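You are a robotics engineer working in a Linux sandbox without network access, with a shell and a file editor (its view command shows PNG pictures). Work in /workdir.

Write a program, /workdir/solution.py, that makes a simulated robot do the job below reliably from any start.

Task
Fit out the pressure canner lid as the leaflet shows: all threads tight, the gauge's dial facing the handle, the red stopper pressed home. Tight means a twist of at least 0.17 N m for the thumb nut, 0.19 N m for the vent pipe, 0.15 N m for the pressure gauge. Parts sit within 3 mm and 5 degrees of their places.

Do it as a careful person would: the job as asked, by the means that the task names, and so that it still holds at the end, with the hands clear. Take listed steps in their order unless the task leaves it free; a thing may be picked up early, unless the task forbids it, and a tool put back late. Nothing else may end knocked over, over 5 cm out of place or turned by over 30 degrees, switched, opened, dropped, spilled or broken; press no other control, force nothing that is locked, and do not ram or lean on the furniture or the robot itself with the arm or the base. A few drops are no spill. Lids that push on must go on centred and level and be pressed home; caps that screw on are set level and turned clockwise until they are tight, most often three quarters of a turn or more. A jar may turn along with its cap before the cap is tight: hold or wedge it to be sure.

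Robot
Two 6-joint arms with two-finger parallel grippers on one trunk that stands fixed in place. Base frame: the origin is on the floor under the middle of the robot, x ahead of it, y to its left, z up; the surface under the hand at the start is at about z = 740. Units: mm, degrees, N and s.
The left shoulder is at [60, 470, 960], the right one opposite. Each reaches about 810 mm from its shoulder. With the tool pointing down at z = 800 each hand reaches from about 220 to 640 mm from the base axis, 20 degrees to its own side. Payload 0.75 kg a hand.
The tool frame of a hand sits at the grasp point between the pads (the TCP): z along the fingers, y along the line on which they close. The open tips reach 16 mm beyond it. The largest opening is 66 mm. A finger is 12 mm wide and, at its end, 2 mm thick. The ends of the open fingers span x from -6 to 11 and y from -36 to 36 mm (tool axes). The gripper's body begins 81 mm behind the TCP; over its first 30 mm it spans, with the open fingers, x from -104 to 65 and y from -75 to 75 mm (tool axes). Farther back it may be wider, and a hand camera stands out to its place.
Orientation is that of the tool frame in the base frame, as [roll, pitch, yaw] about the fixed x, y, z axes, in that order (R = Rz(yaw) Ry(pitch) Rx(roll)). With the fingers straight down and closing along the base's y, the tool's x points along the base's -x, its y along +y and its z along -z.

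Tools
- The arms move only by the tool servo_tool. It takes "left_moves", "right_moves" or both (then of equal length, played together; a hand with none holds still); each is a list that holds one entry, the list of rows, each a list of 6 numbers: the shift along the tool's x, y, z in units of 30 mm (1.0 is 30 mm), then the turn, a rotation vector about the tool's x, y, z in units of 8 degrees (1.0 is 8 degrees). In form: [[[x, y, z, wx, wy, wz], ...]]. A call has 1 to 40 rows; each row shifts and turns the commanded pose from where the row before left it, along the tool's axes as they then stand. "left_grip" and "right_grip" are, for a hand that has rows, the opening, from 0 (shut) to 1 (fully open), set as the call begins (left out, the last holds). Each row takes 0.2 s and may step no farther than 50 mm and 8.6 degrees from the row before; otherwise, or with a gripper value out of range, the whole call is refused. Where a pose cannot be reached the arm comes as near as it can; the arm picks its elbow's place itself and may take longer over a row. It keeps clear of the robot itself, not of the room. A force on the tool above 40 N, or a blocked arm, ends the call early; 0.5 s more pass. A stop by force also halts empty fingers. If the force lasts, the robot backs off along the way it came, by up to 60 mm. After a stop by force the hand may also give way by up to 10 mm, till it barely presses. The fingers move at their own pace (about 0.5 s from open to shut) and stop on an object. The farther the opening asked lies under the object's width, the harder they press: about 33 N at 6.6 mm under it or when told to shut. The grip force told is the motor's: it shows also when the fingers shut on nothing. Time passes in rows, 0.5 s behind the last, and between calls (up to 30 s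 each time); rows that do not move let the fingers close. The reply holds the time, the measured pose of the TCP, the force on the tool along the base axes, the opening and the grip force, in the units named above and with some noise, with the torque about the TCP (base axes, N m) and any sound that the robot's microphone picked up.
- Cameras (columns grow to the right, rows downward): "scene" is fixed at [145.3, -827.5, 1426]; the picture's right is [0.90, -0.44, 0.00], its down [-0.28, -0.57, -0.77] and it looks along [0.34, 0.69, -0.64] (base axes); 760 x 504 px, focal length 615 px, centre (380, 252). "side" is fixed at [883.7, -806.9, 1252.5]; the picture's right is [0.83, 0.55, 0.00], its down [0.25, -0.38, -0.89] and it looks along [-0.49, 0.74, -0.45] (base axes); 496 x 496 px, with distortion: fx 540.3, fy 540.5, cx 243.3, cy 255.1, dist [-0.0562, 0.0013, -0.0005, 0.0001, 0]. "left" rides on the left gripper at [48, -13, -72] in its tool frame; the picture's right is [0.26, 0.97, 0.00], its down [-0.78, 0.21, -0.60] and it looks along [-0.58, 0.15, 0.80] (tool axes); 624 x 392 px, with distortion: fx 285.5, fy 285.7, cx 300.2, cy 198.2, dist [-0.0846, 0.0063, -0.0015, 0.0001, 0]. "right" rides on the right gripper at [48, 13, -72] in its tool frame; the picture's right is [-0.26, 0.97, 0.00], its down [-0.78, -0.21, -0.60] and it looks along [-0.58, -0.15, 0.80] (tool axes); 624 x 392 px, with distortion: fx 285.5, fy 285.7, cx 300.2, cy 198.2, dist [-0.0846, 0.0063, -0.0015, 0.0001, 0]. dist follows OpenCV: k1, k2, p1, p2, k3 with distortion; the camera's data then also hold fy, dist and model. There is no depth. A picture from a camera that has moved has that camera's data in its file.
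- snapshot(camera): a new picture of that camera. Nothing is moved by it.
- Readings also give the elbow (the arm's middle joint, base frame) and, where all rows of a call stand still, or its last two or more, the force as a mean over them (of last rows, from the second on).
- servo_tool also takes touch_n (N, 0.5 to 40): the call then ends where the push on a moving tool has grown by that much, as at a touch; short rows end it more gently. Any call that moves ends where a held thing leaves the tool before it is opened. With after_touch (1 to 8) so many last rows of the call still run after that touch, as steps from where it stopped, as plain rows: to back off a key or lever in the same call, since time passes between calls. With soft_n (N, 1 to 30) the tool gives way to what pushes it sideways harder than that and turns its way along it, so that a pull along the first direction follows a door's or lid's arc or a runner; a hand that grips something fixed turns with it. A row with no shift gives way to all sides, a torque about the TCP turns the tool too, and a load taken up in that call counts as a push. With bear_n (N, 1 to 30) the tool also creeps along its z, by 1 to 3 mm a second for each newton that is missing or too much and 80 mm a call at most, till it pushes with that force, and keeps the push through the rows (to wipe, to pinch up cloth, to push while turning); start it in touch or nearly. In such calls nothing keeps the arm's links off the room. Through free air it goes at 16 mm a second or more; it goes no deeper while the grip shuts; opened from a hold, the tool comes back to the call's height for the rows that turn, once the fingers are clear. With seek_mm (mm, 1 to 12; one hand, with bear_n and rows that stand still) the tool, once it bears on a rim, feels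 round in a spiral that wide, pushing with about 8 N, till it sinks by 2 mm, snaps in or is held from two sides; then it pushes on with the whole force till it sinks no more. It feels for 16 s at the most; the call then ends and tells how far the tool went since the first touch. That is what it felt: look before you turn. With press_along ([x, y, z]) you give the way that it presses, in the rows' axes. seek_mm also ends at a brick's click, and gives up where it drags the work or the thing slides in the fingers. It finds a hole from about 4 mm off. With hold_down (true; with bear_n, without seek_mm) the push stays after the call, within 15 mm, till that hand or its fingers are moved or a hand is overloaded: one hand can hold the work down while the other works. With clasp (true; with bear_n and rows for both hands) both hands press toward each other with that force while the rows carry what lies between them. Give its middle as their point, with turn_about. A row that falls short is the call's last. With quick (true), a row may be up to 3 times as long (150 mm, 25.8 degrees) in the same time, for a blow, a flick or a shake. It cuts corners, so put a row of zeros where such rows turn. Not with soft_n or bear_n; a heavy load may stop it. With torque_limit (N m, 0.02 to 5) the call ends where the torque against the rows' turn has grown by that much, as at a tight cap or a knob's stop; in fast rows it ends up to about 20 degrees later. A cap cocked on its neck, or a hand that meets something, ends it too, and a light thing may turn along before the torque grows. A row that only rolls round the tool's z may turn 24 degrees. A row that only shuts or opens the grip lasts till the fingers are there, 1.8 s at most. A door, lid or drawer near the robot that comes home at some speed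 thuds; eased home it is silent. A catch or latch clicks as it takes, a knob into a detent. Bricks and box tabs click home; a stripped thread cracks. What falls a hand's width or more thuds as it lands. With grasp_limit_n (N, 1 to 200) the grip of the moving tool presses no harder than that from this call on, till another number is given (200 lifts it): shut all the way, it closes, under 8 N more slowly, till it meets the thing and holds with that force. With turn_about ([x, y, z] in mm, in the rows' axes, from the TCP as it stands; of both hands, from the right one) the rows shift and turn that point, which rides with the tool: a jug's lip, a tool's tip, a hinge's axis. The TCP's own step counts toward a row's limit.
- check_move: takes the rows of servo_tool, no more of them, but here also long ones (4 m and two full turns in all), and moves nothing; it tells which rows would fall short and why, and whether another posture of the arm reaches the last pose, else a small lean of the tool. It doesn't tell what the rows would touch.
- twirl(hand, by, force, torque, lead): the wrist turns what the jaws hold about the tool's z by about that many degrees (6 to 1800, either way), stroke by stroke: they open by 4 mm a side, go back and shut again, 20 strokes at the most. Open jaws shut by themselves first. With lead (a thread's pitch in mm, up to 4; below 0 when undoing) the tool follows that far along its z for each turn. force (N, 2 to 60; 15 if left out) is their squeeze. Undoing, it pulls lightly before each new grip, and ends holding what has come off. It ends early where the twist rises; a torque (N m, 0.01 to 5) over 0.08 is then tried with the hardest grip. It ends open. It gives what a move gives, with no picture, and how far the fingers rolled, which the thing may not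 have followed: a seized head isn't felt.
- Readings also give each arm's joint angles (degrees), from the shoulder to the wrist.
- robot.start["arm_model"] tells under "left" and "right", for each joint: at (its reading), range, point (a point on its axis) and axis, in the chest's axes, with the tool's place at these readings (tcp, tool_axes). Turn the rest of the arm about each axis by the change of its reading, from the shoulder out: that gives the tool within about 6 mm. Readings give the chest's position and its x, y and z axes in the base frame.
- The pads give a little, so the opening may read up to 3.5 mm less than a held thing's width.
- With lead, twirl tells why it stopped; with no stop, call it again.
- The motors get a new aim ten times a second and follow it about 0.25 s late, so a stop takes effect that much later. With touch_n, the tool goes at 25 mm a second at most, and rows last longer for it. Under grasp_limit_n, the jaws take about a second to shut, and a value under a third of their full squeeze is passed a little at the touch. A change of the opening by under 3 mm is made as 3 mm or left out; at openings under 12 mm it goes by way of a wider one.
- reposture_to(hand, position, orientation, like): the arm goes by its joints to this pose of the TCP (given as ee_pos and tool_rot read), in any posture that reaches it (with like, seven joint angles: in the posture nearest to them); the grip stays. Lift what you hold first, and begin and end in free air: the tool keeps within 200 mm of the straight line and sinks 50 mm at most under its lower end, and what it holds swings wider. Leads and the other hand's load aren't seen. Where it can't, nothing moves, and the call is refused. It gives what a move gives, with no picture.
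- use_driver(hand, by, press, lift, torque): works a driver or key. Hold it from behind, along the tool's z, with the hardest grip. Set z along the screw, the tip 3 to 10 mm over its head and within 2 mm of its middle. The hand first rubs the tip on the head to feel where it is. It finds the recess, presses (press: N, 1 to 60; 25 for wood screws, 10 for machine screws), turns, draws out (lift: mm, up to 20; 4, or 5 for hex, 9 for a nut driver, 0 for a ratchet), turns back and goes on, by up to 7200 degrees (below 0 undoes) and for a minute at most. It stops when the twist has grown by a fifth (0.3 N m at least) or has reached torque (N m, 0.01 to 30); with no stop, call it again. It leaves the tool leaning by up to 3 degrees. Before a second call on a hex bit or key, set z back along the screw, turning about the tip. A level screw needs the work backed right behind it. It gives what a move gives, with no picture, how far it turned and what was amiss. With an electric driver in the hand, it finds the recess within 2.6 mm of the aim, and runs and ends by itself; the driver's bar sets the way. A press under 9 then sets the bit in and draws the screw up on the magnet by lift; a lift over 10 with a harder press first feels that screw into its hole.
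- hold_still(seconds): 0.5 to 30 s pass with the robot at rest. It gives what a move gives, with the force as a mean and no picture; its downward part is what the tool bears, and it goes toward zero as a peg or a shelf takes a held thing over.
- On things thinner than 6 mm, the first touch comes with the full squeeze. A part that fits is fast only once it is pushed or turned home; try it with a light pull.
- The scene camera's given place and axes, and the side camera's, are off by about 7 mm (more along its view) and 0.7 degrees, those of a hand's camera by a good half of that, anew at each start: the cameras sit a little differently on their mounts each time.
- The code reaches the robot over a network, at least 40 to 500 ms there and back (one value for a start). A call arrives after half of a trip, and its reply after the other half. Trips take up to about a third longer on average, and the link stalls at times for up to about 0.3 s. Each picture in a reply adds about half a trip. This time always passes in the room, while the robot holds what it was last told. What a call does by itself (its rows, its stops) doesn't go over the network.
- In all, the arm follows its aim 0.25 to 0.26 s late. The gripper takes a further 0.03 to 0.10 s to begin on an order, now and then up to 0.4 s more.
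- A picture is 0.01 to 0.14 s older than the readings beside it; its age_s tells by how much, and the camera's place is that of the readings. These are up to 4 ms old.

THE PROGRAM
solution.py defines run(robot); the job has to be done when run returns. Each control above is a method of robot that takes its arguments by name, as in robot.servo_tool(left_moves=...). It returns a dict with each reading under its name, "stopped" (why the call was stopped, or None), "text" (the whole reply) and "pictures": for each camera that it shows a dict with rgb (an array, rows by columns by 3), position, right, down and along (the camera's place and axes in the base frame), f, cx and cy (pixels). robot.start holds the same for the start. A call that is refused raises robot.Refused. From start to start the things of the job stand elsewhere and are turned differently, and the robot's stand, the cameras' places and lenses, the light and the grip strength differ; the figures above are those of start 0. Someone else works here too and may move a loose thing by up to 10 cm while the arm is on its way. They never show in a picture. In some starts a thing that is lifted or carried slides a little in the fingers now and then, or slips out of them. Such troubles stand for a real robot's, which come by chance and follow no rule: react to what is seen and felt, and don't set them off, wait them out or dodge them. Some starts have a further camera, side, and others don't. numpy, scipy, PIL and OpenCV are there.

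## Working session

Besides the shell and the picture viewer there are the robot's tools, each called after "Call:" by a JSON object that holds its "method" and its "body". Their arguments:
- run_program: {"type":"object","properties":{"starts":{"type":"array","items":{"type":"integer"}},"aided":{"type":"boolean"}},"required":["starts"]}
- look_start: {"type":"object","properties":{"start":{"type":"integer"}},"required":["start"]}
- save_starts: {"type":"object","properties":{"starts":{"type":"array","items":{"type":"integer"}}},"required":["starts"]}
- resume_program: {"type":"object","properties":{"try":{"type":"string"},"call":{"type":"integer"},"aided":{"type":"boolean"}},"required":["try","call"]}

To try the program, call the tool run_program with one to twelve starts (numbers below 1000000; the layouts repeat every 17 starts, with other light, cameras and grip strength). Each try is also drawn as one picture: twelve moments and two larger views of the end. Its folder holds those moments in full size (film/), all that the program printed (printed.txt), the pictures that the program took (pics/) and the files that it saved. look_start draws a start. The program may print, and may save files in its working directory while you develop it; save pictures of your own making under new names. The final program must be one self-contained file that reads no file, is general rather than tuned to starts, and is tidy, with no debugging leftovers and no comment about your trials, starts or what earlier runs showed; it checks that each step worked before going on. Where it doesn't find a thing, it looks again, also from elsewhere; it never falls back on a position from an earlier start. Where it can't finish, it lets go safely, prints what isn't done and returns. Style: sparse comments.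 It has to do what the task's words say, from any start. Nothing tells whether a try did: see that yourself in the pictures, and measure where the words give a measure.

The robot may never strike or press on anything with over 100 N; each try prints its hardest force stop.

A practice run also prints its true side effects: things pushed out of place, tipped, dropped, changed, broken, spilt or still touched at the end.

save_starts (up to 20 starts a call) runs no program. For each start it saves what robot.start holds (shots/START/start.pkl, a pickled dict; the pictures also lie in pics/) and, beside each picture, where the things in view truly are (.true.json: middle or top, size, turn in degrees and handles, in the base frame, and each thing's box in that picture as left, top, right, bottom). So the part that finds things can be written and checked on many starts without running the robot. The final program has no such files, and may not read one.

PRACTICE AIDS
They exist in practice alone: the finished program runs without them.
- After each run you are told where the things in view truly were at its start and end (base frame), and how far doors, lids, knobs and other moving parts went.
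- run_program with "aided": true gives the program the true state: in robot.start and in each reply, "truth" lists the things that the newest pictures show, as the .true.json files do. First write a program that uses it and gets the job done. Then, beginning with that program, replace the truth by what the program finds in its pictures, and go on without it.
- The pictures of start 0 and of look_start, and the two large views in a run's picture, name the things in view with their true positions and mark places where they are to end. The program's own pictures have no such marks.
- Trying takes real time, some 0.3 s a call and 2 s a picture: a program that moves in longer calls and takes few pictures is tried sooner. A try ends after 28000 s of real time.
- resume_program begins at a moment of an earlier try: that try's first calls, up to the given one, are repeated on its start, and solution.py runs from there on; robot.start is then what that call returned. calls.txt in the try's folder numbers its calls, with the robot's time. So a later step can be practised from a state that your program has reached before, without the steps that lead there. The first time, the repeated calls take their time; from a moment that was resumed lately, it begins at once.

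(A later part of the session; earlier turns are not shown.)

```bash
cd /workdir && cat src/k_fitting.py
```

```text
# ---------------------------------------------------------------- fitting parts to the lid

class Site:
    """Where a part goes. The heights are those of its foot: as it meets the lid, as far as it slides, and when it is home.
    A thread has the twist that it needs, and the turns that it takes from where the part is set on."""

    def __init__(self, name, kind, at, entry, slid, home, twist=0.0, turns=0):
        self.name, self.kind, self.twist, self.length = name, kind, twist, 360.0 * turns
        self.entry, self.slid, self.home = entry, slid, home
        self.spot = np.array([at[0], at[1], 0.0])

    def at(self, height, angle=0.0):
        return pose(self.spot + height * EZ) @ spun(angle)


SITES = [Site('handle', HANDLE, (0, 0), STUDS[0][2], LID_TOP, LID_TOP),
         Site('first thumb nut', NUT, STUDS[0], STUDS[0][2], 75.5, 69.5, 0.17, 6),
         Site('second thumb nut', NUT, STUDS[1], STUDS[1][2], 75.5, 69.5, 0.17, 6),
         Site('washer of the vent', WASHER, VENT_PORT, VENT_PORT[2], 45.0, 42.6),
         Site('washer of the gauge', WASHER, GAUGE_PORT, GAUGE_PORT[2], 45.0, 42.6),
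         Site('vent pipe', PIPE, VENT_PORT, VENT_PORT[2], 52.4, 46.4, 0.19, 4),
         Site('gauge', GAUGE, GAUGE_PORT, GAUGE_PORT[2], 52.4, 46.4, 0.15, 4),
         Site('stopper', STOPPER, SAFETY_PORT, SAFETY_PORT[2], 42.3, 38.3),
         Site('regulator', REGULATOR, VENT_PORT, 90.0, 65.0, 64.5),
         Site('first weight ring', RING, VENT_PORT, 110.5, 71.0, 69.4),
         Site('second weight ring', RING, VENT_PORT, 110.5, 81.0, 79.4)]
STROKE = 150.0
WRIST_FRICTION, TWIST_DOUBT, HARDEST_TWIST = 0.06, 0.11, 0.45  # N m, as the readings have them
GAUGE_LEAD = -1.0


def sure_twist(readings):
    """The twist that has been reached beyond doubt, from the means of the latest readings."""
    counts = np.arange(1, len(readings) + 1)
    return (np.cumsum(readings[::-1]) / counts - TWIST_DOUBT / np.sqrt(counts)).max() - WRIST_FRICTION


def screwing_grasp(kind):
    """A nut is taken high up, clear of the post under it."""
    return max((g for g in grasps(kind) if g.screws), key=lambda g: g.cost if kind is NUT else -g.cost)


class Fitting(Handling):
    """Puts a held part on its site."""

    def __init__(self, robot):
        super().__init__(robot)
        self.lead = GAUGE_LEAD  # the angle at which the gauge is set on, so that it comes tight facing the handle
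        self.pressed = []

    def goals(self, site):
        return self.scene.lid @ site.at(site.slid, self.lead * (site.kind is GAUGE)) @ site.kind.spins

    def foot(self, part):
        """The pose of a held part on the lid."""
        return inverse(self.scene.lid) @ part.arm.tool @ part.in_hand

    def insert(self, part, site):
        """Slides a part on as far as it goes by itself."""
        arm, scene, goals = part.arm, self.scene, self.goals(site)
        above = shifted(goals, (site.entry - site.slid + 25) * EZ) @ inverse(part.in_hand)
        cost = pose_costs(arm, goals @ inverse(part.in_hand), part.hand, self.relief()) + arm.model.strain(above).clip(max=20)
        if site.twist:
            cost += np.abs(arm.chain.solve(above)[:, 5] - 0.75 * STROKE * arm.side) / 100
        goal, inside = inverse(scene.lid) @ goals[cost.argmin()], max(site.slid, site.entry - 7)

        def tool(height, aside=0 * EZ):
            return shifted(scene.lid @ goal @ inverse(part.in_hand), aside + (height - site.slid) * EZ)

        arm.snaps = self.other(arm).snaps = 0
        self.travel(arm, tool(site.entry + 28))
        for attempt in range(7):
            if attempt % 3 == 0:
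                arm.move(tool(site.entry + 22), 8, rest=1)
                view = self.check_hold(part)
                self.confirm_lid([view], site.spot + site.entry * EZ)
                keep(view, scene.lid_shape(), scene.lid)
            aside = 0.9 * np.sqrt(part.tries % 7) * bearing(heading(arm.tool[:3, 0]) + 137.5 * (part.tries - 1))
            part.tries += 1
            arm.move(tool(site.entry + 5, aside), 5)
            arm.settle(tool(site.entry + 3.5, aside), part.in_hand[:3, 3], 0.6, 2.0)
            trace = [self.foot(part)[:3, 3] - site.at(site.entry)[:3, 3]]
            for height in np.linspace(site.entry + 1, inside - 3, 4):
                arm.move(tool(height, aside), 2, free=False)
                trace.append(self.foot(part)[:3, 3] - site.at(site.entry)[:3, 3])
            note('insert', site.name, attempt, *trace, arm.force)
            # Where every try ends at the same height, that height is more likely misjudged.
            if self.foot(part)[2, 3] < (site.entry + inside) / 2 + 0.3 * attempt:
                break
            arm.move(shifted(arm.tool, 7 * EZ), 3, free=False)
        else:
            raise Trouble('the %s does not go on' % site.name)
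        for height in np.arange(site.slid - 2.5, inside - 4, 8)[::-1]:
            arm.move(tool(height), 3, free=False)
            note('  down', height, self.foot(part)[:3, 3] - site.spot, arm.force)
            if self.foot(part)[2, 3] > height + 8:
                break
        for _ in range(2 * bool(site.twist)):
            arm.push(tool(site.slid), 4)
            note('  push', self.foot(part)[:3, 3] - site.at(site.slid)[:3, 3], arm.force)
        self.confirm_lid([self.check_hold(part)], site.spot + site.slid * EZ)
        note('  on', self.foot(part)[:3, 3] - site.at(site.slid)[:3, 3], tilt(self.foot(part)), heading(self.foot(part)[:3, 0]))
        if norm(self.foot(part)[:2, 3] - site.spot[:2]) > 5:
            raise Trouble('the %s is beside its place' % site.name)
        part.on_lid, part.to_go = site.at(site.slid, heading(self.foot(part)[:3, 0])), site.length
        part.arm, part.place = None, scene.lid @ part.on_lid
        return arm

    def sight_part(self, part, site, views):
        """The pose of a part that has been put on the lid, seen together with the lid; None where the views show no such thing."""
        scene, kind, point = self.scene, part.kind, apply(part.on_lid, part.kind.middle)
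        if kind is GAUGE:
            place, score = search(kind.shape, part.place @ spun(np.arange(-90.0, 90, 10)), views, 6, 6, 3)
            if score > 0.6 * kind.sure:
                self.wind(part, site, right_way_round(kind, place, views, 0.3))
        self.confirm_lid(views, point, part)
        place, score = search(kind.shape, [part.place], views, 2, 6, 3)
        for view in views:
            keep(view, kind.shape, place)
        seen = inverse(scene.lid) @ place
        note('EXAMINE', site.name, score, seen[:3, 3] - site.at(site.home)[:3, 3], tilt(seen), heading(seen[:3, 0]))
        return seen if score > 0.6 * kind.sure and seen[2, 3] > site.home - 3 else None

    def examine(self, part, site):
        """Looks how a part sits on its site, and returns its pose there. One that is amiss counts as loose again."""
        scene, views = self.scene, []
        highest = site.slid if site.twist or part.kind is STOPPER else site.home
        for _ in range(3):
            views = self.close_looks(part.middle, views[-2:])
            seen = self.sight_part(part, site, views)
            if seen is not None and norm(seen[:2, 3] - site.spot[:2]) < 2.5 and seen[2, 3] < highest + 2.2 and tilt(seen) < 4.5:
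                if part.kind is GAUGE:
                    self.wind(part, site, scene.lid @ seen)
                part.on_lid = site.at(seen[2, 3], heading(seen[:3, 0]))
                scene.place_lid(scene.lid)
                return part.on_lid
        point, part.on_lid, part.place = part.middle, None, None if seen is None else scene.lid @ seen
        if seen is None:
            self.look_near(part, point, views)
        raise Trouble('the %s is not in its place' % site.name)

    def wind(self, part, site, place):
        """Notes that a part on its thread has turned to a new pose."""
        angle = heading((inverse(self.scene.lid) @ place)[:3, 0])
        part.to_go += wrap(angle - heading(part.on_lid[:3, 0]))
        part.on_lid = site.at(site.home + np.clip(part.to_go / site.length, 0, 1) * (site.slid - site.home), angle)
        part.place = self.scene.lid @ part.on_lid

    def turn(self, arm, part, site, angle, rest=0):
        arm.circle(angle, (arm.tool @ part.in_hand)[:3, 3], rest)
        self.wind(part, site, arm.tool @ part.in_hand)

    def stroke(self, arm, part, site):
        """Turns clockwise as far as the wrist goes, gently near the end. Tells whether the thread came tight.
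        A gauge that is tight just short of facing the handle is turned a little harder."""
        twists, trace, tight = [0.0], [], False
        while not tight and STROKE + arm.side * arm.aim[5] > 1:
            firm = max(twists[-2:]) > 0.15
            step = 2 if firm or abs(part.to_go) < 6 else np.clip(max(part.to_go - 15, -part.to_go / 4), 6, 45)
            self.turn(arm, part, site, min(step, STROKE + arm.side * arm.aim[5]), rest=6 if firm else 3 * (step < 10))
            twists.append(arm.torque[2])
            short = part.kind is GAUGE and 1.5 < heading(part.on_lid[:3, 0]) < 30
            tight = step < 10 and (twists[-1] > HARDEST_TWIST or not short and sure_twist(twists) > site.twist)
            trace.append('%.0f:%.2f' % (part.to_go, twists[-1]) + sounds(arm.reply))
        note('stroke', (arm.tool @ part.in_hand)[2, 3] - part.place[2, 3], arm.opening, *trace)
        return tight

    def turner(self, site):
        tools = self.scene.lid @ site.at(site.slid, np.arange(0.0, 360, 30)) @ screwing_grasp(site.kind).tool
        return min(self.arms, key=lambda arm: reach_costs(arm, tools).min())

    def regrip(self, arm, part, site, way):
        """Takes a part that is on its thread from straight above, with the wrist wound back for a stroke that way."""
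        kind, grasp = part.kind, screwing_grasp(part.kind)
        grips = spun(np.arange(0.0, 360, 5 if kind.round else 180)) @ grasp.tool @ pose((PAD - 0.5) * EX)
        rolls = way * arm.side * arm.chain.solve(part.place @ grips)[:, 5]
        grip = grips[np.where(rolls < STROKE + 5, rolls, -999).argmax()]
        above = part.place @ grip @ back(12 if kind.round else 48)
        if norm((arm.tool - above)[:3, 3]) < 20 and angle_between(arm.tool[:3, 2], -EZ) < 14:
            above = arm.model.motor_angles(above)
            arm.follow([np.r_[above[:5], arm.q[5]]], grasp.hand.opening + 6, free=False)
            arm.roll(arm.side * (arm.aim[5] - above[5]))
            arm.anchor()
        else:
            self.travel(arm, above @ back(20), grasp.hand.opening + 6)
        view = self.look(arm)
        self.confirm_lid([view], part.on_lid[:3, 3])
        place, share, _ = fit(kind.shape, part.place, [view], (0.3, 0.3, 2, 0.3, 0.3, 0.01 if kind.round else 8))
        note('regrip', share, (inverse(part.place) @ place)[:3, 3], heading((inverse(part.place) @ place)[:3, 0]))
        keep(view, kind.shape, place)
        if share < 0.3:
            raise Trouble('the %s is not seen on its thread' % site.name)
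        self.wind(part, site, place)
        tool = self.close_on(arm, grasp.hand, part.place @ grip, site.name)
        part.hand, part.in_hand = grasp.hand, pinched(kind, inverse(tool) @ part.place, grasp)

    def screw(self, arm, part, site):
        """Turns a part until it is tight. The arm is the one that has just set it on, if any."""
        holding, arm = bool(arm), arm or self.turner(site)
        while part.to_go > -900:
            if not holding:
                self.regrip(arm, part, site, 1)
            tight, holding = self.stroke(arm, part, site), False
            self.let_go(arm, part.hand, 45 * (tight or not part.kind.round))
            if tight:
                return
        self.unscrew(part, site)
        raise Trouble('the %s does not come tight' % site.name)

    def unscrew(self, part, site):
        """Takes a part off its thread and keeps hold of it. It is never let go near the thread's end."""
        arm, part.to_go = self.turner(site), max(part.to_go, 5.0)
        while not part.arm:
            self.regrip(arm, part, site, -1)
            room, left = STROKE - arm.side * arm.aim[5], site.length - part.to_go
            last = room > left + 45 or left < 60
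            for _ in range(6):
                self.turn(arm, part, site, -min(room, left + 90 if last else left - 45) / 6)
                if arm.torque[2] < -2 * HARDEST_TWIST:
                    raise Trouble('the %s does not turn back' % site.name)
            if last:
                part.arm, part.on_lid = arm, None
            else:
                self.let_go(arm, part.hand, 45 * (not part.kind.round))

    def press(self, part, site):
        """Pushes a part down with the lowest edge of the shut fingertips, until it snaps in."""
        scene, relief = self.scene, self.relief(part)
        top, hand = site.spot + (part.on_lid[2, 3] + part.kind.height) * EZ, Hand(0)
        ways = list(itertools.product(range(0, 360, 15), (0, -12, 12, -24, 24)))
        tips = np.array([pose(top, pointing_down(facing, lean)) @ pose([-2.3 - 4.5 * np.sign(lean), 0, -15.7]) for facing, lean in ways])
        costs = np.array([pose_costs(arm, scene.lid @ tips, hand, relief) for arm in self.arms])
        if not np.isfinite(costs.min()):
            raise Trouble('no hand can press the %s' % site.name)
        for tip in self.pressed:
            costs += 3 * (tips[:, :3, 0] @ tip[:3, 0]).clip(0)
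        which, k = np.unravel_index(costs.argmin(), costs.shape)
        arm, tip = self.arms[which], tips[k]
        self.pressed.append(tip)
        note('press way', arm.hand, ways[k])
        self.travel(arm, shifted(scene.lid @ tip, 30 * EZ), 0.0)
        self.confirm_lid([self.look(arm)], top)
        tool = scene.lid @ tip
        arm.move(shifted(tool, 5 * EZ), 6)
        arm.settle(shifted(tool, 4 * EZ), 15 * EZ, 0.7, 2)
        arm.move(shifted(tool, -1 * EZ), 2, free=False)
        for force in (5, 10, 15, 19, 22, 25, 28, 30, 32, 34)[:3 + 2 * len(self.pressed)]:
            arm.push(tool, force)
            note('press', force, apply(arm.tool - tool, 15.7 * EZ), arm.force)
            if arm.snaps or norm(arm.force) > 36:
                break
        arm.send([arm.aim + share * (arm.resting() - arm.aim) for share in (0.3, 0.6, 1)])
        arm.move(shifted(arm.tool, 40 * EZ), 8, free=False)
```

```bash
cd /workdir && cat src/l_staging.py src/m_job.py
```

```text
# ---------------------------------------------------------------- sliding the lid within reach

LID_DISTANCE, LID_ANGLE = 12.0, 8.0  # near enough to a pose that is aimed at
TURNABLE = 4.0
LID_TWIST = 1.15  # N m; the wrist's aim leads by this, and by a step
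STRADDLE, CONTACT = 44.0, 57.0  # the open fingers' angle to the handle: clear of it, and touching it on either side


class OutOfReach(Trouble):
    """No hand can get at the handle."""


def lid_move(start, goal):
    """The shift and the turn from one pose of the lid to another; each may be many."""
    facing = [np.degrees(np.arctan2(t[..., 1, 0], t[..., 0, 0])) for t in (start, goal)]
    return (goal - start)[..., :3, 3] * [1, 1, 0], wrap(facing[1] - facing[0])


def move_costs(start, goal, distance=LID_DISTANCE, angle=LID_ANGLE):
    shift, turn = lid_move(start, goal)
    shift, turn = np.linalg.norm(shift, axis=-1), np.abs(turn)
    return (shift > distance) * (3.5 + shift / 100) + (turn > angle) * (4.5 + turn / 120)


class Staging(Fitting):
    """Drags the lid by its handle where a site is out of an arm's reach."""

    home = None

    def turning_costs(self, lids):
        """The cost of getting a hand straight over the handle, for each pose of the lid."""
        return np.min([overhead_costs(arm, lids[:, :3, 3] + 70 * EZ) for arm in self.arms], 0)

    def stations(self):
        """The lid's pose, then those that it can be slid to without touching anything or tipping off the table."""
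        scene, home = self.scene, self.home
        heights = raised(scene.ground, scene.loose_shape())[::CELL, ::CELL]
        under = np.linalg.norm(GRID - scene.lid[:2, 3], axis=2) < LID_RADIUS
        room = CELL * ndimage.distance_transform_edt(under | (heights < heights.min() + 3))
        inland = CELL * ndimage.distance_transform_edt(beyond(scene.table))
        lids, shifts = [scene.lid], list(itertools.product(range(0, -121, -30), range(-40, 41, 20), [0]))
        for spot in np.vstack([scene.lid[:3, 3], home[:3, 3] + shifts]):
            cells = tuple(np.rint((np.linspace(scene.lid[:2, 3], spot[:2], 12) - CORNER) / CELL).astype(int).T)
            clear, edge = room[cells], inland[cells]
            if clear.min() > min(LID_RADIUS + 10, clear[0] - 2) and edge[-1] > min(100, edge[0] - 1):
                lids.append(pose(spot, scene.lid[:3, :3]))
                turns = np.arange(0.0, 360 if self.turning_costs(lids[-1][None])[0] < TURNABLE else 1, 30)
                lids.extend(pose(spot, home[:3, :3]) @ spun(turns))
        return np.array(lids)

    def site_costs(self, site, part, lids):
        """What it costs to fit a part, for each pose of the lid."""
        kind, relief = site.kind, self.relief(part)
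        fetch = passed_on(kind, {arm: pick_options(arm, part, relief)[0] for arm in self.arms}, 3, self.crossing(kind, relief))
        goals = (lids @ site.at(site.slid))[:, None] @ kind.spins[::2 if kind.round else 1]
        costs = [np.full(len(lids), 60.0)]
        for arm, cost in fetch.items():
            ways = {}
            for k in np.argsort(cost)[:np.isfinite(cost).sum()]:
                grasp = grasps(kind)[k]
                if grasp.screws or grasp.lean < 58 and not site.twist:
                    ways.setdefault((grasp.lean, grasp.side), (goals @ grasp.tool, cost[k]))
            costs += [cost + (reach_costs(arm, tools) + (site.twist > 0) * stroke_costs(arm, tools)).min(1)
                      for tools, cost in ways.values()]
        return np.min(costs, 0)

    def stage(self, work):
        """Moves the lid if that pays for the work that is left, pairs of site and part, and for ending near its home."""
        lids = self.stations()
        moves, fixed = 1.2 * move_costs(lids[:, None], lids), self.turning_costs(lids) > TURNABLE
        moves[fixed[:, None] & fixed & (np.abs(lid_move(lids[:, None], lids)[1]) > LID_ANGLE)] = np.inf
        moves[0, 1:] = np.where(moves[0, 1:] > 0, moves[0, 1:], np.inf)
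        costs, ahead = [self.site_costs(site, part, lids) for site, part in work if part.place is not None], 0
        for cost in reversed(costs + [3 * move_costs(lids, self.home, 36, 18)]):
            here, moves = ahead + cost, 0.97 * moves  # a lighter lid moves more easily
            ahead, best = (moves + here).min(1), (moves[0] + here).argmin()
        note('stage', len(lids), here[0], here[best], (lids[best] - self.home)[:2, 3], heading((inverse(self.home) @ lids[best])[:3, 0]))
        if best:
            with contextlib.suppress(OutOfReach):
                self.move_lid(lids[best])

    def move_lid(self, goal):
        """Slides and turns the lid; it is turned at that end of its way which is easier to reach."""
        self.find_lid()
        for _ in range(5):
            shift, turn = lid_move(self.scene.lid, goal)
            here, there = self.turning_costs(np.array([self.scene.lid, goal]))
            if abs(turn) > LID_ANGLE and (norm(shift) <= LID_DISTANCE or here <= there):
                self.spin_lid(turn)
            elif norm(shift) > LID_DISTANCE:
                self.slide_lid(shift)
            else:
                return
            self.find_lid()

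    def handle_way(self, choices):
        """Of some choices (arm, hand, tool poses along a way, cost): the best, and how many of its poses can be reached."""
        relief = self.relief(next(part for part in self.scene.parts if part.kind is HANDLE))
        bare, ranked = Relief(self.scene.ground), []
        for arm, hand, tools, extra in choices:
            costs = pose_costs(arm, tools, hand, bare)
            count = int(np.argmax(np.r_[costs, np.inf] > 7))
            if count > 3 and not self.held(arm):
                cost = extra + costs[:count].mean() + relief.cost(tools[0], hand.points) + 3 * (count < len(tools)) - 4 * count / len(tools)
                ranked.append((cost, arm, hand, inverse(self.scene.lid) @ tools[0], (count - 1) / (len(tools) - 1)))
        cost, arm, hand, grip, share = min(ranked, key=lambda choice: choice[0], default=[np.inf] * 5)
        if not np.isfinite(cost):
            raise OutOfReach('the lid cannot be moved')
        note('drag', arm.hand, cost, share, angle_between(grip[:3, 2], -EZ))
        self.travel(arm, self.scene.lid @ grip @ back(35), min(hand.opening + 6, FULL_OPENING))
        self.confirm_lid([self.look(arm)], grip[:3, 3])
        self.lid_in_doubt = True
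        return arm, hand, grip, share

    def slide_lid(self, shift):
        """Draws the lid along by its handle, with a pull that grows until it follows."""
        scene, way = self.scene, shifted(self.scene.lid, np.outer(np.linspace(0, 1, 13), shift))
        grips = [(grasp, pose(LID_TOP * EZ) @ spin @ grasp.tool) for grasp in grasps(HANDLE) for spin in HANDLE.spins
                 if not any(grasp.middle[:2]) and grasp.lean <= 45]
        arm, hand, grip, share = self.handle_way([(arm, g.hand, way @ grip, g.cost) for arm in self.arms for g, grip in grips])
        self.close_on(arm, hand, scene.lid @ grip, 'handle')
        grip, start, goal, pull = inverse(scene.lid) @ arm.tool, scene.lid, way[0, :3, 3] + share * shift, 5.0
        for _ in range(30):
            left = (goal - scene.lid[:3, 3]) * [1, 1, 0]
            if norm(left) < 4:
                break
            step, before = unit(left) * min(norm(left), 14), scene.lid
            path = arm.line(pose(before[:3, 3] + step, start[:3, :3]) @ grip, 7)
            arm.follow(path, free=False, extra=arm.bend(path[-1], pull * unit(left)))
            scene.place_lid(upright(arm.tool @ inverse(grip)))
            scene.lid[2, 3] = start[2, 3]
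            pull = np.clip(pull + 0.13 * unit(left) @ (step - (scene.lid - before)[:3, 3]), 0, 18)
            note('  slid', scene.lid[:3, 3] - goal, lid_move(start, scene.lid)[1], pull, arm.opening, arm.force)
        scene.place_lid(scene.lid)
        self.let_go(arm, hand)

    def spin_lid(self, turn):
        """Turns the lid with the open fingers set across its handle like a key. A heavy lid is rocked along."""
        scene, way, hand = self.scene, np.sign(turn), Hand(FULL_OPENING)
        angles = way * np.linspace(STRADDLE, CONTACT + abs(turn), 4 + int(abs(turn) / 10))
        grips = [spun(angles + side) @ pose((LID_TOP + 34) * EZ, pointing_down(90)) @ pose(-2.3 * EX) for side in (0, 180)]
        arm, hand, grip, share = self.handle_way([(arm, hand, scene.lid @ grip, 0) for arm in self.arms for grip in grips])
        start, outward = scene.lid, unit((scene.lid[:3, 3] - arm.chain.shoulder) * [1, 1, 0])
        self.go_round(arm, hand, start @ grip, 'handle')
        angle, rock, slack = 0.0, 0.0, CONTACT - STRADDLE
        for k in range(120):
            q = arm.model.motor_angles(shifted(start @ spun(way * (angle + 3)) @ grip, rock * (-1) ** k * outward))
            arm.follow([q], free=False, extra=arm.bend(q, 0 * EZ, way * min(0.4 * k, LID_TWIST)), rest=1)
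            gain = wrap(way * lid_move(start @ grip, arm.tool)[1] - angle)
            angle, rock = angle + gain, np.clip(rock + 3 - gain, 0, 14)
            scene.place_lid(start @ spun(way * max(angle - slack, 0)))
            note('  spun', angle, gain, rock, (arm.tool - start @ spun(way * angle) @ grip)[:3, 3], arm.torque[2], arm.aim - arm.q)
            if angle > share * (slack + abs(turn)) - 1.5:
                break
        arm.move(scene.lid @ grip, 8, free=False)
        arm.move(scene.lid @ grip @ back(45), 8, free=False)


# ---------------------------------------------------------------- the job

class Job(Staging):
    """Works through the leaflet's steps."""

    def __init__(self, robot):
        super().__init__(robot)
        self.begun, self.done = None, []
        self.upset, self.redone, self.misses, self.faults = False, 0, [], []

    def work(self):
        going = self.persist(self.survey, 4)
        while going and len(self.done) < len(SITES):
            going = self.persist(self.step, 10)
        for action in (self.empty_hands, self.return_lid, self.park_both):
            self.persist(action, 3)
        for fault in self.faults + ['the %s is not fitted' % site.name for site in SITES if site not in self.done]:
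            print('Not done:', fault)

    def persist(self, action, times):
        """Tries something again after trouble. Tells whether it got done."""
        for _ in range(times):
            try:
                if self.upset:
                    self.recover()
                action()
                return True
            except Exception as trouble:
                note('TROUBLE', trouble if isinstance(trouble, Trouble) else traceback.format_exc())
                print('Setback:', trouble)
                self.upset, self.poor_views = True, self.poor_views + self.last_looks
        return False

    def survey(self):
        for arm in self.arms:
            arm.anchor()
        views = self.look_round()
        self.calibrate(views)
        self.scene.read(views)
        self.home = self.scene.lid
        stash(self, 'read')

    def work_left(self):
        """The open sites in their order, each with a part. Of two like steps, the easier comes first."""
        sites = [site for site in SITES if site not in self.done]
        parts = [part for part in self.scene.parts if part.on_lid is None]
        pairs = [(site, part) for site in sites[:1 + (sites[0].kind in (NUT, WASHER))] for part in parts
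                 if part.kind is site.kind is sites[0].kind]
        if self.begun and (self.begun[1].arm or self.scene.over_lid(self.begun[1].place)):
            pairs = [self.begun]

        def cost(pair):
            return np.inf if pair[1].place is None else self.site_costs(*pair, self.scene.lid[None])[0]

        work = [min(pairs, key=cost) if len(pairs) > 1 else pairs[0]]
        for site in sites:
            if site is not work[0][0]:
                work.append((site, next(p for p in parts if p.kind is site.kind and p not in dict(work).values())))
        return work

    def step(self):
        """Does the next step, or what is left of it."""
        work, arm = self.work_left(), None
        site, part = self.begun = work[0]
        note('STEP', site.name)
        if part.on_lid is None:
            if part.place is None:
                self.locate(part)
            if self.done and not part.arm:
                self.stage(work)
            self.fetch(part, self.goals(site), site.twist > 0)
            stash(self, 'held ' + site.name)
            arm = self.insert(part, site)
        if arm and not site.twist:
            self.let_go(arm, part.hand)
        if not (arm and site.twist):
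            self.examine(part, site)
        if site.twist:
            self.screw(arm, part, site)
            self.check_thread(part, site)
        if site.kind is STOPPER:
            self.seat(part, site)
        self.done.append(site)
        self.begun, self.poor_views = None, []
        stash(self, 'done ' + site.name)

    def seat(self, part, site):
        """Presses the stopper, from other sides if need be, until it is heard to snap in."""
        while not any(arm.snaps for arm in self.arms):
            if len(self.pressed) > 4:
                self.faults.append('the stopper was not heard to snap home')
                return
            self.press(part, site)
            self.examine(part, site)

    def check_thread(self, part, site):
        """A thread that came tight after its full count is home. Others get a look, as does the gauge's dial."""
        if part.kind is not GAUGE and abs(part.to_go) < 40:
            return
        seen = self.examine(part, site)
        high, askew = seen[2, 3] > site.home + 2.4, part.kind is GAUGE and abs(heading(seen[:3, 0])) > 4
        note('thread', part.to_go, high, askew)
        fault = 'the %s %s' % (site.name, 'is tight before it is home' if high else 'does not face the handle')
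        if (high or askew) and self.redone < 4:
            self.redone += 1
            if not high:
                self.adapt_lead(heading(seen[:3, 0]))
            self.unscrew(part, site)
            raise Trouble(fault)
        self.faults += [fault] * bool(high or askew)

    def adapt_lead(self, miss):
        """A thread that catches late turns too far by chance. Any other miss is allowed for at the next try."""
        if 0 < miss < 15 or any(abs(wrap(miss - earlier)) < 5 for earlier in self.misses):
            self.lead = wrap(self.lead - miss + GAUGE_LEAD)
        self.misses.append(miss)

    def recover(self):
        """Frees both hands after trouble, keeps hold of a loose part, and looks for one that has slipped out."""
        lost = []
        for arm in sorted(self.arms, key=lambda a: bool(self.held(a))):
            part = self.held(arm)
            arm.send([arm.aim])
            if part and abs(arm.opening - part.hand.width) > 6:
                lost.append((part, arm.tool[:3, 3]))
                part.arm = part.place = part = None
            if not arm.parked:
                alone = self.other(arm).parked
                arm.relax()
                with contextlib.suppress(Trouble):
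                    if not part:
                        arm.grip(arm.opening + 16)
                        arm.move(arm.tool @ back(30 if alone else 60), 8, free=False)
                    if alone:
                        self.lift(arm)
            if not arm.aim_known:
                arm.anchor()
        self.upset = False
        if self.lid_in_doubt:
            self.find_lid()
        for part, point in lost:
            self.look_near(part, point)

    def empty_hands(self):
        for part in self.scene.parts:
            if part.arm:
                self.put_down(part, part.arm)

    def return_lid(self):
        if self.done and move_costs(self.scene.lid, self.home, 42, 22):
            self.stage([])

    def park_both(self):
        for arm in sorted(self.arms, key=lambda a: -a.tool[2, 3]):
            self.park(arm)
```

```bash
cd /workdir && cat dev/t61.py dev/lint.py dev/ed.py dev/n.sh dev/f.sh; time python3 dev/t61.py 2>&1 | tail -45
```

```text
exec(open('/workdir/dev/lib.py').read())
ims=[];R=[]
for f in sorted(glob.glob('dev/data/votes_*.pkl')):
    D=pickle.load(open(f,'rb')); t=D['tones'].astype(np.float32)
    headings=np.arange(-90,90,6.0); scores=np.array([stand_out(t[TONE['board']], oblong(300, 220, k, 216), oblong(340, 260, k, 216), t[TONE['table']]+t[TONE['steel']]) for k in headings]); o=[]
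    for _ in range(3):
        turn,*cell=np.unravel_index(scores.argmax(),scores.shape); o.append(scores.max()); scores[:, np.linalg.norm(GRID-GRID[tuple(cell)],axis=2)<200]=-9
    R.append(o)
    sc=Scene(); sc.lid=D['lid']; sc.map_ground(t,D['boards'][:2]); h=sc.heights()[::3,::3]
    im=cv2.applyColorMap(np.uint8(np.clip((h-735)*3,0,255)),cv2.COLORMAP_TURBO); im[~sc.table&(h<745)]=0
    ims.append(label(cv2.resize(im[::-1,::-1],None,fx=.5,fy=.5,interpolation=cv2.INTER_AREA),f[15:-4]))
print(np.min(R,0),np.max(R,0))
while len(ims)%5: ims.append(0*ims[0])
cv2.imwrite('v/a.png',np.vstack([np.hstack(ims[k:k+5]) for k in range(0,len(ims),5)]))
import ast,sys,builtins,dis,types,re
src=open(sys.argv[1] if len(sys.argv)>1 else 'solution.py').read(); g={}
code=compile(src,'s','exec'); exec(code,g)
used=set(); attrs=set(); stored=set()
def walk(c):
    for i in dis.get_instructions(c):
        if i.opname in('LOAD_GLOBAL','LOAD_NAME'):
            used.add(i.argval)
            if i.opname=='LOAD_GLOBAL' and i.argval not in g and not hasattr(builtins,i.argval): print('undefined',i.argval,c.co_name)
    for k in c.co_consts:
        if isinstance(k,types.CodeType): walk(k)
walk(code)
t=ast.parse(src)
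for n in ast.walk(t):
    if isinstance(n,ast.Attribute): (attrs if isinstance(n.ctx,ast.Load) else stored).add(n.attr)
print('unused globals',[k for k in g if k not in used and not k.startswith('__')])
meth={f.name for c in ast.walk(t) if isinstance(c,ast.ClassDef) for f in c.body if isinstance(f,ast.FunctionDef)}
print('unused methods',[m for m in meth if m not in attrs and not m.startswith('__')]); print('unread attrs',stored-attrs)
selfs={n.attr for n in ast.walk(t) if isinstance(n,ast.Attribute) and isinstance(n.value,ast.Name) and n.value.id in('self','arm','scene','part','site','kind','view','grasp','hand','giver','taker','relief')}
print('unknown attrs',selfs-meth-stored)
for f in ast.walk(t):
    if isinstance(f,ast.FunctionDef):
        L={n.id for n in ast.walk(f) if isinstance(n,ast.Name) and isinstance(n.ctx,ast.Load)}
        S={n.id for n in ast.walk(f) if isinstance(n,ast.Name) and isinstance(n.ctx,ast.Store)}|{a.arg for a in f.args.args}
        u=S-L-{'_','self'}
        if u: print('unused in',f.name,u)
print('long lines',sum(len(l)>130 for l in src.split('\n')))
import re
def sub(f,a,b):
    f='/workdir/src/'+[x for x in __import__('os').listdir('/workdir/src') if x.startswith(f)][0]
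    s=open(f).read(); assert s.count(a)==1,(f,s.count(a),a); open(f,'w').write(s.replace(a,b))
def between(f,a,b,new):
    """replaces from a up to (not including) b; b None = to the end"""
    f='/workdir/src/'+[x for x in __import__('os').listdir('/workdir/src') if x.startswith(f)][0]
    s=open(f).read(); assert s.count(a)==1,(f,s.count(a),a); i=s.index(a); j=len(s) if b is None else s.index(b,i+1); open(f,'w').write(s[:i]+new+s[j:])
#!/bin/bash
# n.sh run_start pattern [width]
f=/workdir/runs/${1/_/_start}/notes.txt
grep -E "${2:-.}" $f | grep -vE ' travel | == state' | sed -E 's/ [0-9]+s / /; s/(stroke [0-9.]+ [0-9.]+ [^ ]+ ).*(( [^ ]+){5})$/\1..\2/' | cut -c1-${3:-200}
f () 
{ 
    awk -v a=$2 -v b=$3 '{n=substr($1,2)+0; if(n>=a&&n<=b)print}' runs/${R:-027}_start$1/notes.txt | grep -vE ' travel | == state' | sed -E 's/ [0-9]+s / /; s/(stroke [-0-9.]+ [0-9.]+ [^ ]+ ).*(( [^ ]+){7})$/\1..\2/; s/; the commanded pose is now the measured one//' | cut -c1-${4:-170}
}
[1.5  1.38 0.97] [1.72 1.63 1.06]
real	0m21.901s
user	0m21.802s
sys	0m0.209s
```

```bash
cd /workdir && ls runs | tail -12; grep -n "STEP stopper" runs/028_30/notes.txt; awk '/STEP stopper/{f=1} f' runs/028_30/notes.txt | head -60 | cut -c1-260
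```

```text
027_start4
027_start6
027_start8
027_start9
028_start17
028_start18
028_start22
028_start24
028_start30
028_start31
028_start32
028_start33grep: runs/028_30/notes.txt: No such file or directory
awk: fatal: cannot open file `runs/028_30/notes.txt' for reading: No such file or directory
```

View /workdir/v/a.png

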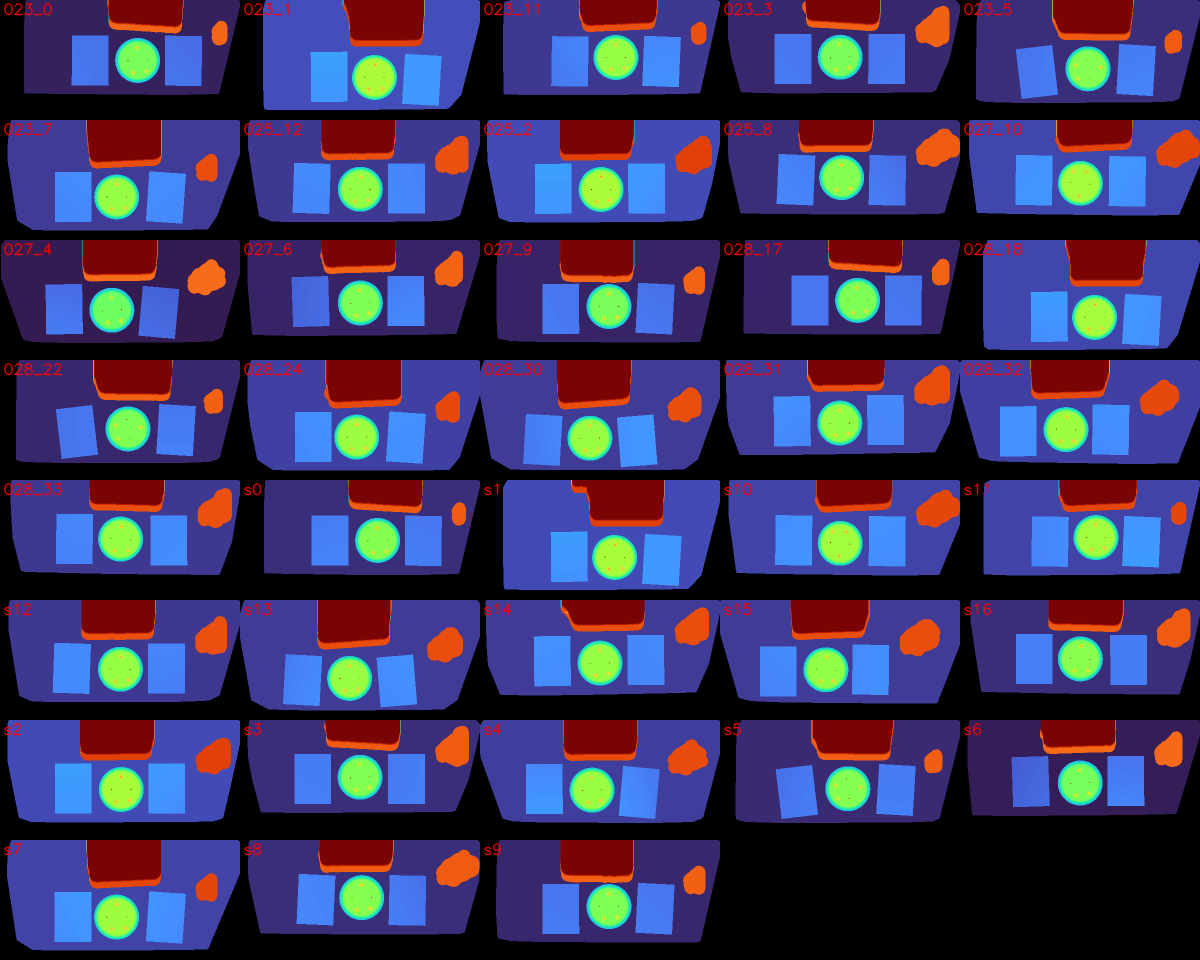

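```bash
cd /workdir && awk '/STEP stopper/{f=1} f' runs/028_start30/notes.txt | grep -vE ' travel | == state' | head -50 | cut -c1-260; cat dev/t41.py; for s in 17 18 22 24 32; do dev/n.sh 028_$s 'insert stopper' 200; done;  for s in 2 3 4 6 8 9 10 12; do dev/n.sh 027_$s 'insert stopper' 200; done
```

```text
#928 1457s STEP stopper
#928 1457s stage 170 6.25 6.25 [-96.7 -18.4] 2.35
#934 1472s locate stopper 0.17 0.23 [0.6 6.6 -2.4] 0.00 1.40 0.00
#946 1492s found stopper 1.66 [425.9 405.8 758.3] 0.00
#952 1502s locate stopper 1.59 1.60 [-0.1 -0.1 -0.1] 0.00 1.53 0.00
#952 1502s pick stopper left 0.00 (0, 0, 13.5) lean 1.53 0.00
#955 1506s last look 1.69 [0.3 -0.2 -0.0] 0.02
#959 1511s shut [0.6 0.8 -0.9] 18.70 20.60
#960 1511s hold stopper fresh 1.00 [0.2 0.3 15.8] [0.6 0.3 0.3] [-0.1 -15.7 -0.0] 18.70
#962 1514s hold stopper  1.22 [-1.1 0.1 14.6] [0.0 -0.2 -0.7] [-0.1 -16.0 -0.0] 18.70
#962 1514s direct left inf 31.84
#962 1514s hand over stopper left [382.3 11.9 921.6] (0, 0, 13.5) 165.00 145.07
#965 1522s hold stopper  1.03 [-1.1 0.0 14.6] [0.0 -0.1 -0.0] [-0.1 0.0 -0.0] 18.70
#973 1536s sees 0.85 [1.8 -4.9 0.4] 2.82 [1.0 1.0 1.0 1.0 1.0 1.0 1.0]
#975 1537s sees 0.85 [0.2 0.4 0.2] 1.25 [1.0 1.0 1.0 1.0 1.0 1.0 1.0]
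#978 1541s shut [-0.0 0.3 -0.7] 19.60 20.60
#981 1545s hold stopper fresh 0.79 [3.0 -0.1 7.0] [0.2 -0.0 0.1] [-0.0 -0.7 0.0] 19.60
#983 1550s direct right inf 164.20
#983 1550s hand over stopper right [379.4 11.5 918.9] (0, 0, 13.5) 0.00 164.20
#986 1556s hold stopper  0.69 [2.8 0.8 7.8] [-1.2 0.8 0.2] [0.8 -16.0 0.4] 19.20
#994 1569s sees 0.82 [-0.5 1.6 1.5] 1.04 [1.0 1.0 1.0 1.0 1.0 1.0 1.0]
#996 1571s sees 0.83 [-0.5 1.2 0.6] 1.22 [1.0 1.0 1.0 1.0 1.0 1.0 1.0]
#999 1575s shut [-0.3 -0.2 -0.9] 19.80 20.60
#1002 1578s hold stopper fresh 1.12 [0.5 0.3 15.8] [0.1 0.4 0.0] [0.0 -16.1 0.0] 19.80
#1004 1584s direct left 0.28 15.99
#1008 1590s hold stopper  1.30 [0.8 0.4 15.4] [0.3 0.0 -0.5] [0.0 -0.0 0.0] 19.50
#1008 1590s lid 0.59 [-0.7 0.5 -1.1] 0.26
#1016 1600s insert stopper 0 [-0.2 0.4 3.0] [1.5 -1.9 2.9] [1.1 -1.3 0.7] [1.0 -1.3 0.6] [0.8 -1.2 0.3] [2.6 -1.4 14.5]
#1023 1608s insert stopper 1 [-1.2 0.1 2.2] [-0.8 -0.5 0.9] [-0.6 -0.5 -0.2] [-0.7 -0.6 -0.3] [-1.1 -0.6 -0.7] [2.3 -1.7 15.0]
#1029 1614s insert stopper 2 [1.0 -0.2 4.4] [2.2 -1.7 1.8] [2.1 -2.0 1.0] [1.8 -2.1 0.9] [1.8 -2.2 0.9] [2.1 -2.1 15.5]
#1032 1617s hold stopper  1.32 [1.0 0.4 14.9] [0.1 0.0 -0.5] [-0.1 -0.0 0.0] 20.40
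#1032 1617s lid 0.59 [0.3 -0.1 0.3] 0.03
#1041 1628s insert stopper 3 [-1.1 1.5 2.8] [-0.7 1.6 0.2] [-0.8 0.2 -0.2] [-1.0 -0.1 -0.5] [-1.6 -0.4 -0.9] [-0.3 2.5 13.9]
#1051 1638s insert stopper 4 [-1.5 -0.9 2.1] [-1.1 -1.8 1.2] [-0.7 -2.5 0.7] [-0.8 -2.4 0.6] [-0.8 -2.5 0.6] [1.0 2.7 15.8]
#1058 1646s insert stopper 5 [2.0 1.1 2.1] [1.9 0.7 1.9] [2.4 -1.0 1.1] [2.2 -1.2 1.0] [1.9 -1.6 1.0] [-4.3 8.7 13.1]
#1061 1648s hold stopper  1.30 [1.0 0.4 14.8] [0.0 0.0 -0.1] [-0.1 -0.0 0.0] 20.40
#1061 1648s lid 0.61 [0.2 -0.6 0.2] 0.09
#1069 1658s insert stopper 6 [-2.2 0.2 4.7] [-2.3 0.8 0.2] [-2.4 1.2 -1.1] [-1.8 0.1 -1.1] [-1.8 0.0 -1.3] [-2.6 4.9 13.2]
#1070 1658s hold stopper  1.19 [1.0 0.6 14.9] [-0.0 0.1 0.1] [-0.0 -0.0 0.0] 20.40
#1070 1658s lid 0.67 [-0.1 0.1 -0.1] 0.14
#1070 1658s   on [-2.0 -0.1 2.4] 0.29 -14.92
#1081 1677s lid 0.57 [0.6 -0.0 0.4] 0.21
#1081 1677s EXAMINE stopper 1.13 [-1.8 0.8 3.7] 0.79 -14.62
#1081 1677s press way left (0, 0)
#1086 1695s lid 0.57 [0.0 -0.1 0.1] 0.15
#1093 1705s !! None heard: snap
#1093 1705s press 5 [0.2 0.5 -1.8] [-1.6 2.2 11.3]
#1103 1723s lid 0.58 [0.1 0.2 0.0] 0.05
#1103 1723s EXAMINE stopper 1.56 [-0.1 -0.1 0.7] 0.82 -15.21
#1103 1723s STEP regulator
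import pickle,numpy as np,sys
np.set_printoptions(precision=2,suppress=True,linewidth=200)
run,h,a,b=sys.argv[1],sys.argv[2],int(sys.argv[3]),int(sys.argv[4])
L=pickle.load(open('runs/%s/log.pkl'%run.replace('_','_start'),'rb'))
pat=sys.argv[5] if len(sys.argv)>5 else 'canner lid'
for n in range(a,b+1):
    name,k,d=L['log'][n-1]
    T=d.get('truth'); T=T['things'] if isinstance(T,dict) else T or []
    if 'left_ee_pos' in d:
        print(n,len(k.get(h+'_moves',[[]])[0]),np.array(d[h+'_ee_pos']),d[h+'_tool_rot'][2],d[h+'_grip_width'],np.array(d[h+'_ft_force']),d[h+'_ft_torque'][2],[(*t['centre'],t['yaw'],t['tilt']) for t in T if t['name'].endswith(pat)],d.get('heard') or '')
#1034 insert stopper 0 [-0.0 1.2 2.8] [-0.8 -0.4 1.9] [0.1 0.3 -1.2] [0.2 0.2 -1.4] [0.9 -0.8 -2.5] [-9.3 17.5 5.0]
#1091 insert stopper 0 [0.4 -0.4 2.7] [0.5 -0.0 1.1] [0.9 0.5 -0.4] [-0.1 -0.8 -5.2] [0.3 0.2 -5.8] [3.2 6.0 2.8]
#959 insert stopper 0 [0.6 -0.3 3.1] [0.6 -0.5 -0.3] [-0.3 -0.3 -0.5] [-0.1 0.8 -4.4] [-0.0 0.7 -4.4] [-8.1 15.1 5.7]
#954 insert stopper 0 [-0.5 0.2 2.5] [0.6 -0.2 1.7] [0.6 0.0 -1.0] [0.8 0.0 -2.9] [0.7 0.1 -5.2] [-0.8 6.1 5.9]
#946 insert stopper 0 [1.2 -0.2 2.6] [0.0 -0.5 2.0] [0.3 -1.2 0.9] [0.7 0.1 -5.3] [0.3 -0.1 -5.7] [-4.3 6.9 4.5]
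#1092 insert stopper 0 [1.2 0.0 4.2] [0.7 0.2 1.3] [1.3 -0.1 -0.5] [1.2 -0.2 -2.1] [0.9 -0.5 -2.4] [-5.1 10.0 5.5]
#1068 insert stopper 0 [-0.5 0.0 3.1] [-0.4 0.6 -0.1] [0.4 0.9 -1.3] [1.0 -0.4 -3.1] [0.6 0.3 -6.1] [1.4 -1.4 4.7]
#935 insert stopper 0 [0.6 -2.0 3.9] [-0.1 -0.2 -0.0] [1.1 -0.6 -1.2] [0.1 0.1 -3.1] [0.0 -0.1 -6.1] [-2.5 3.8 4.7]
#1034 insert stopper 0 [0.6 0.3 3.4] [-1.8 0.7 -1.4] [-0.5 1.2 -2.3] [-0.4 1.2 -5.2] [0.2 0.1 -6.1] [7.1 -10.5 0.2]
#1127 insert stopper 0 [0.5 0.8 3.7] [0.8 -0.4 3.2] [0.6 0.1 -1.2] [0.3 0.1 -3.0] [0.3 -0.2 -5.5] [-2.5 4.6 2.5]
#1251 insert stopper 0 [0.2 1.1 1.8] [0.6 1.9 0.2] [0.3 0.7 -1.6] [-0.0 0.7 -5.6] [0.2 -0.3 -5.7] [-7.9 20.3 4.4]
#983 insert stopper 0 [0.7 -0.3 3.6] [-1.1 -1.6 3.1] [0.2 -1.3 -1.0] [-0.0 0.2 -3.1] [-0.9 -0.4 -3.7] [-0.8 0.2 9.2]
#1489 insert stopper 0 [-0.5 -0.1 5.3] [-0.4 0.6 -1.2] [-0.6 0.7 -1.3] [-0.1 0.2 -3.9] [0.2 -0.4 -6.1] [0.2 -1.0 3.9]
```

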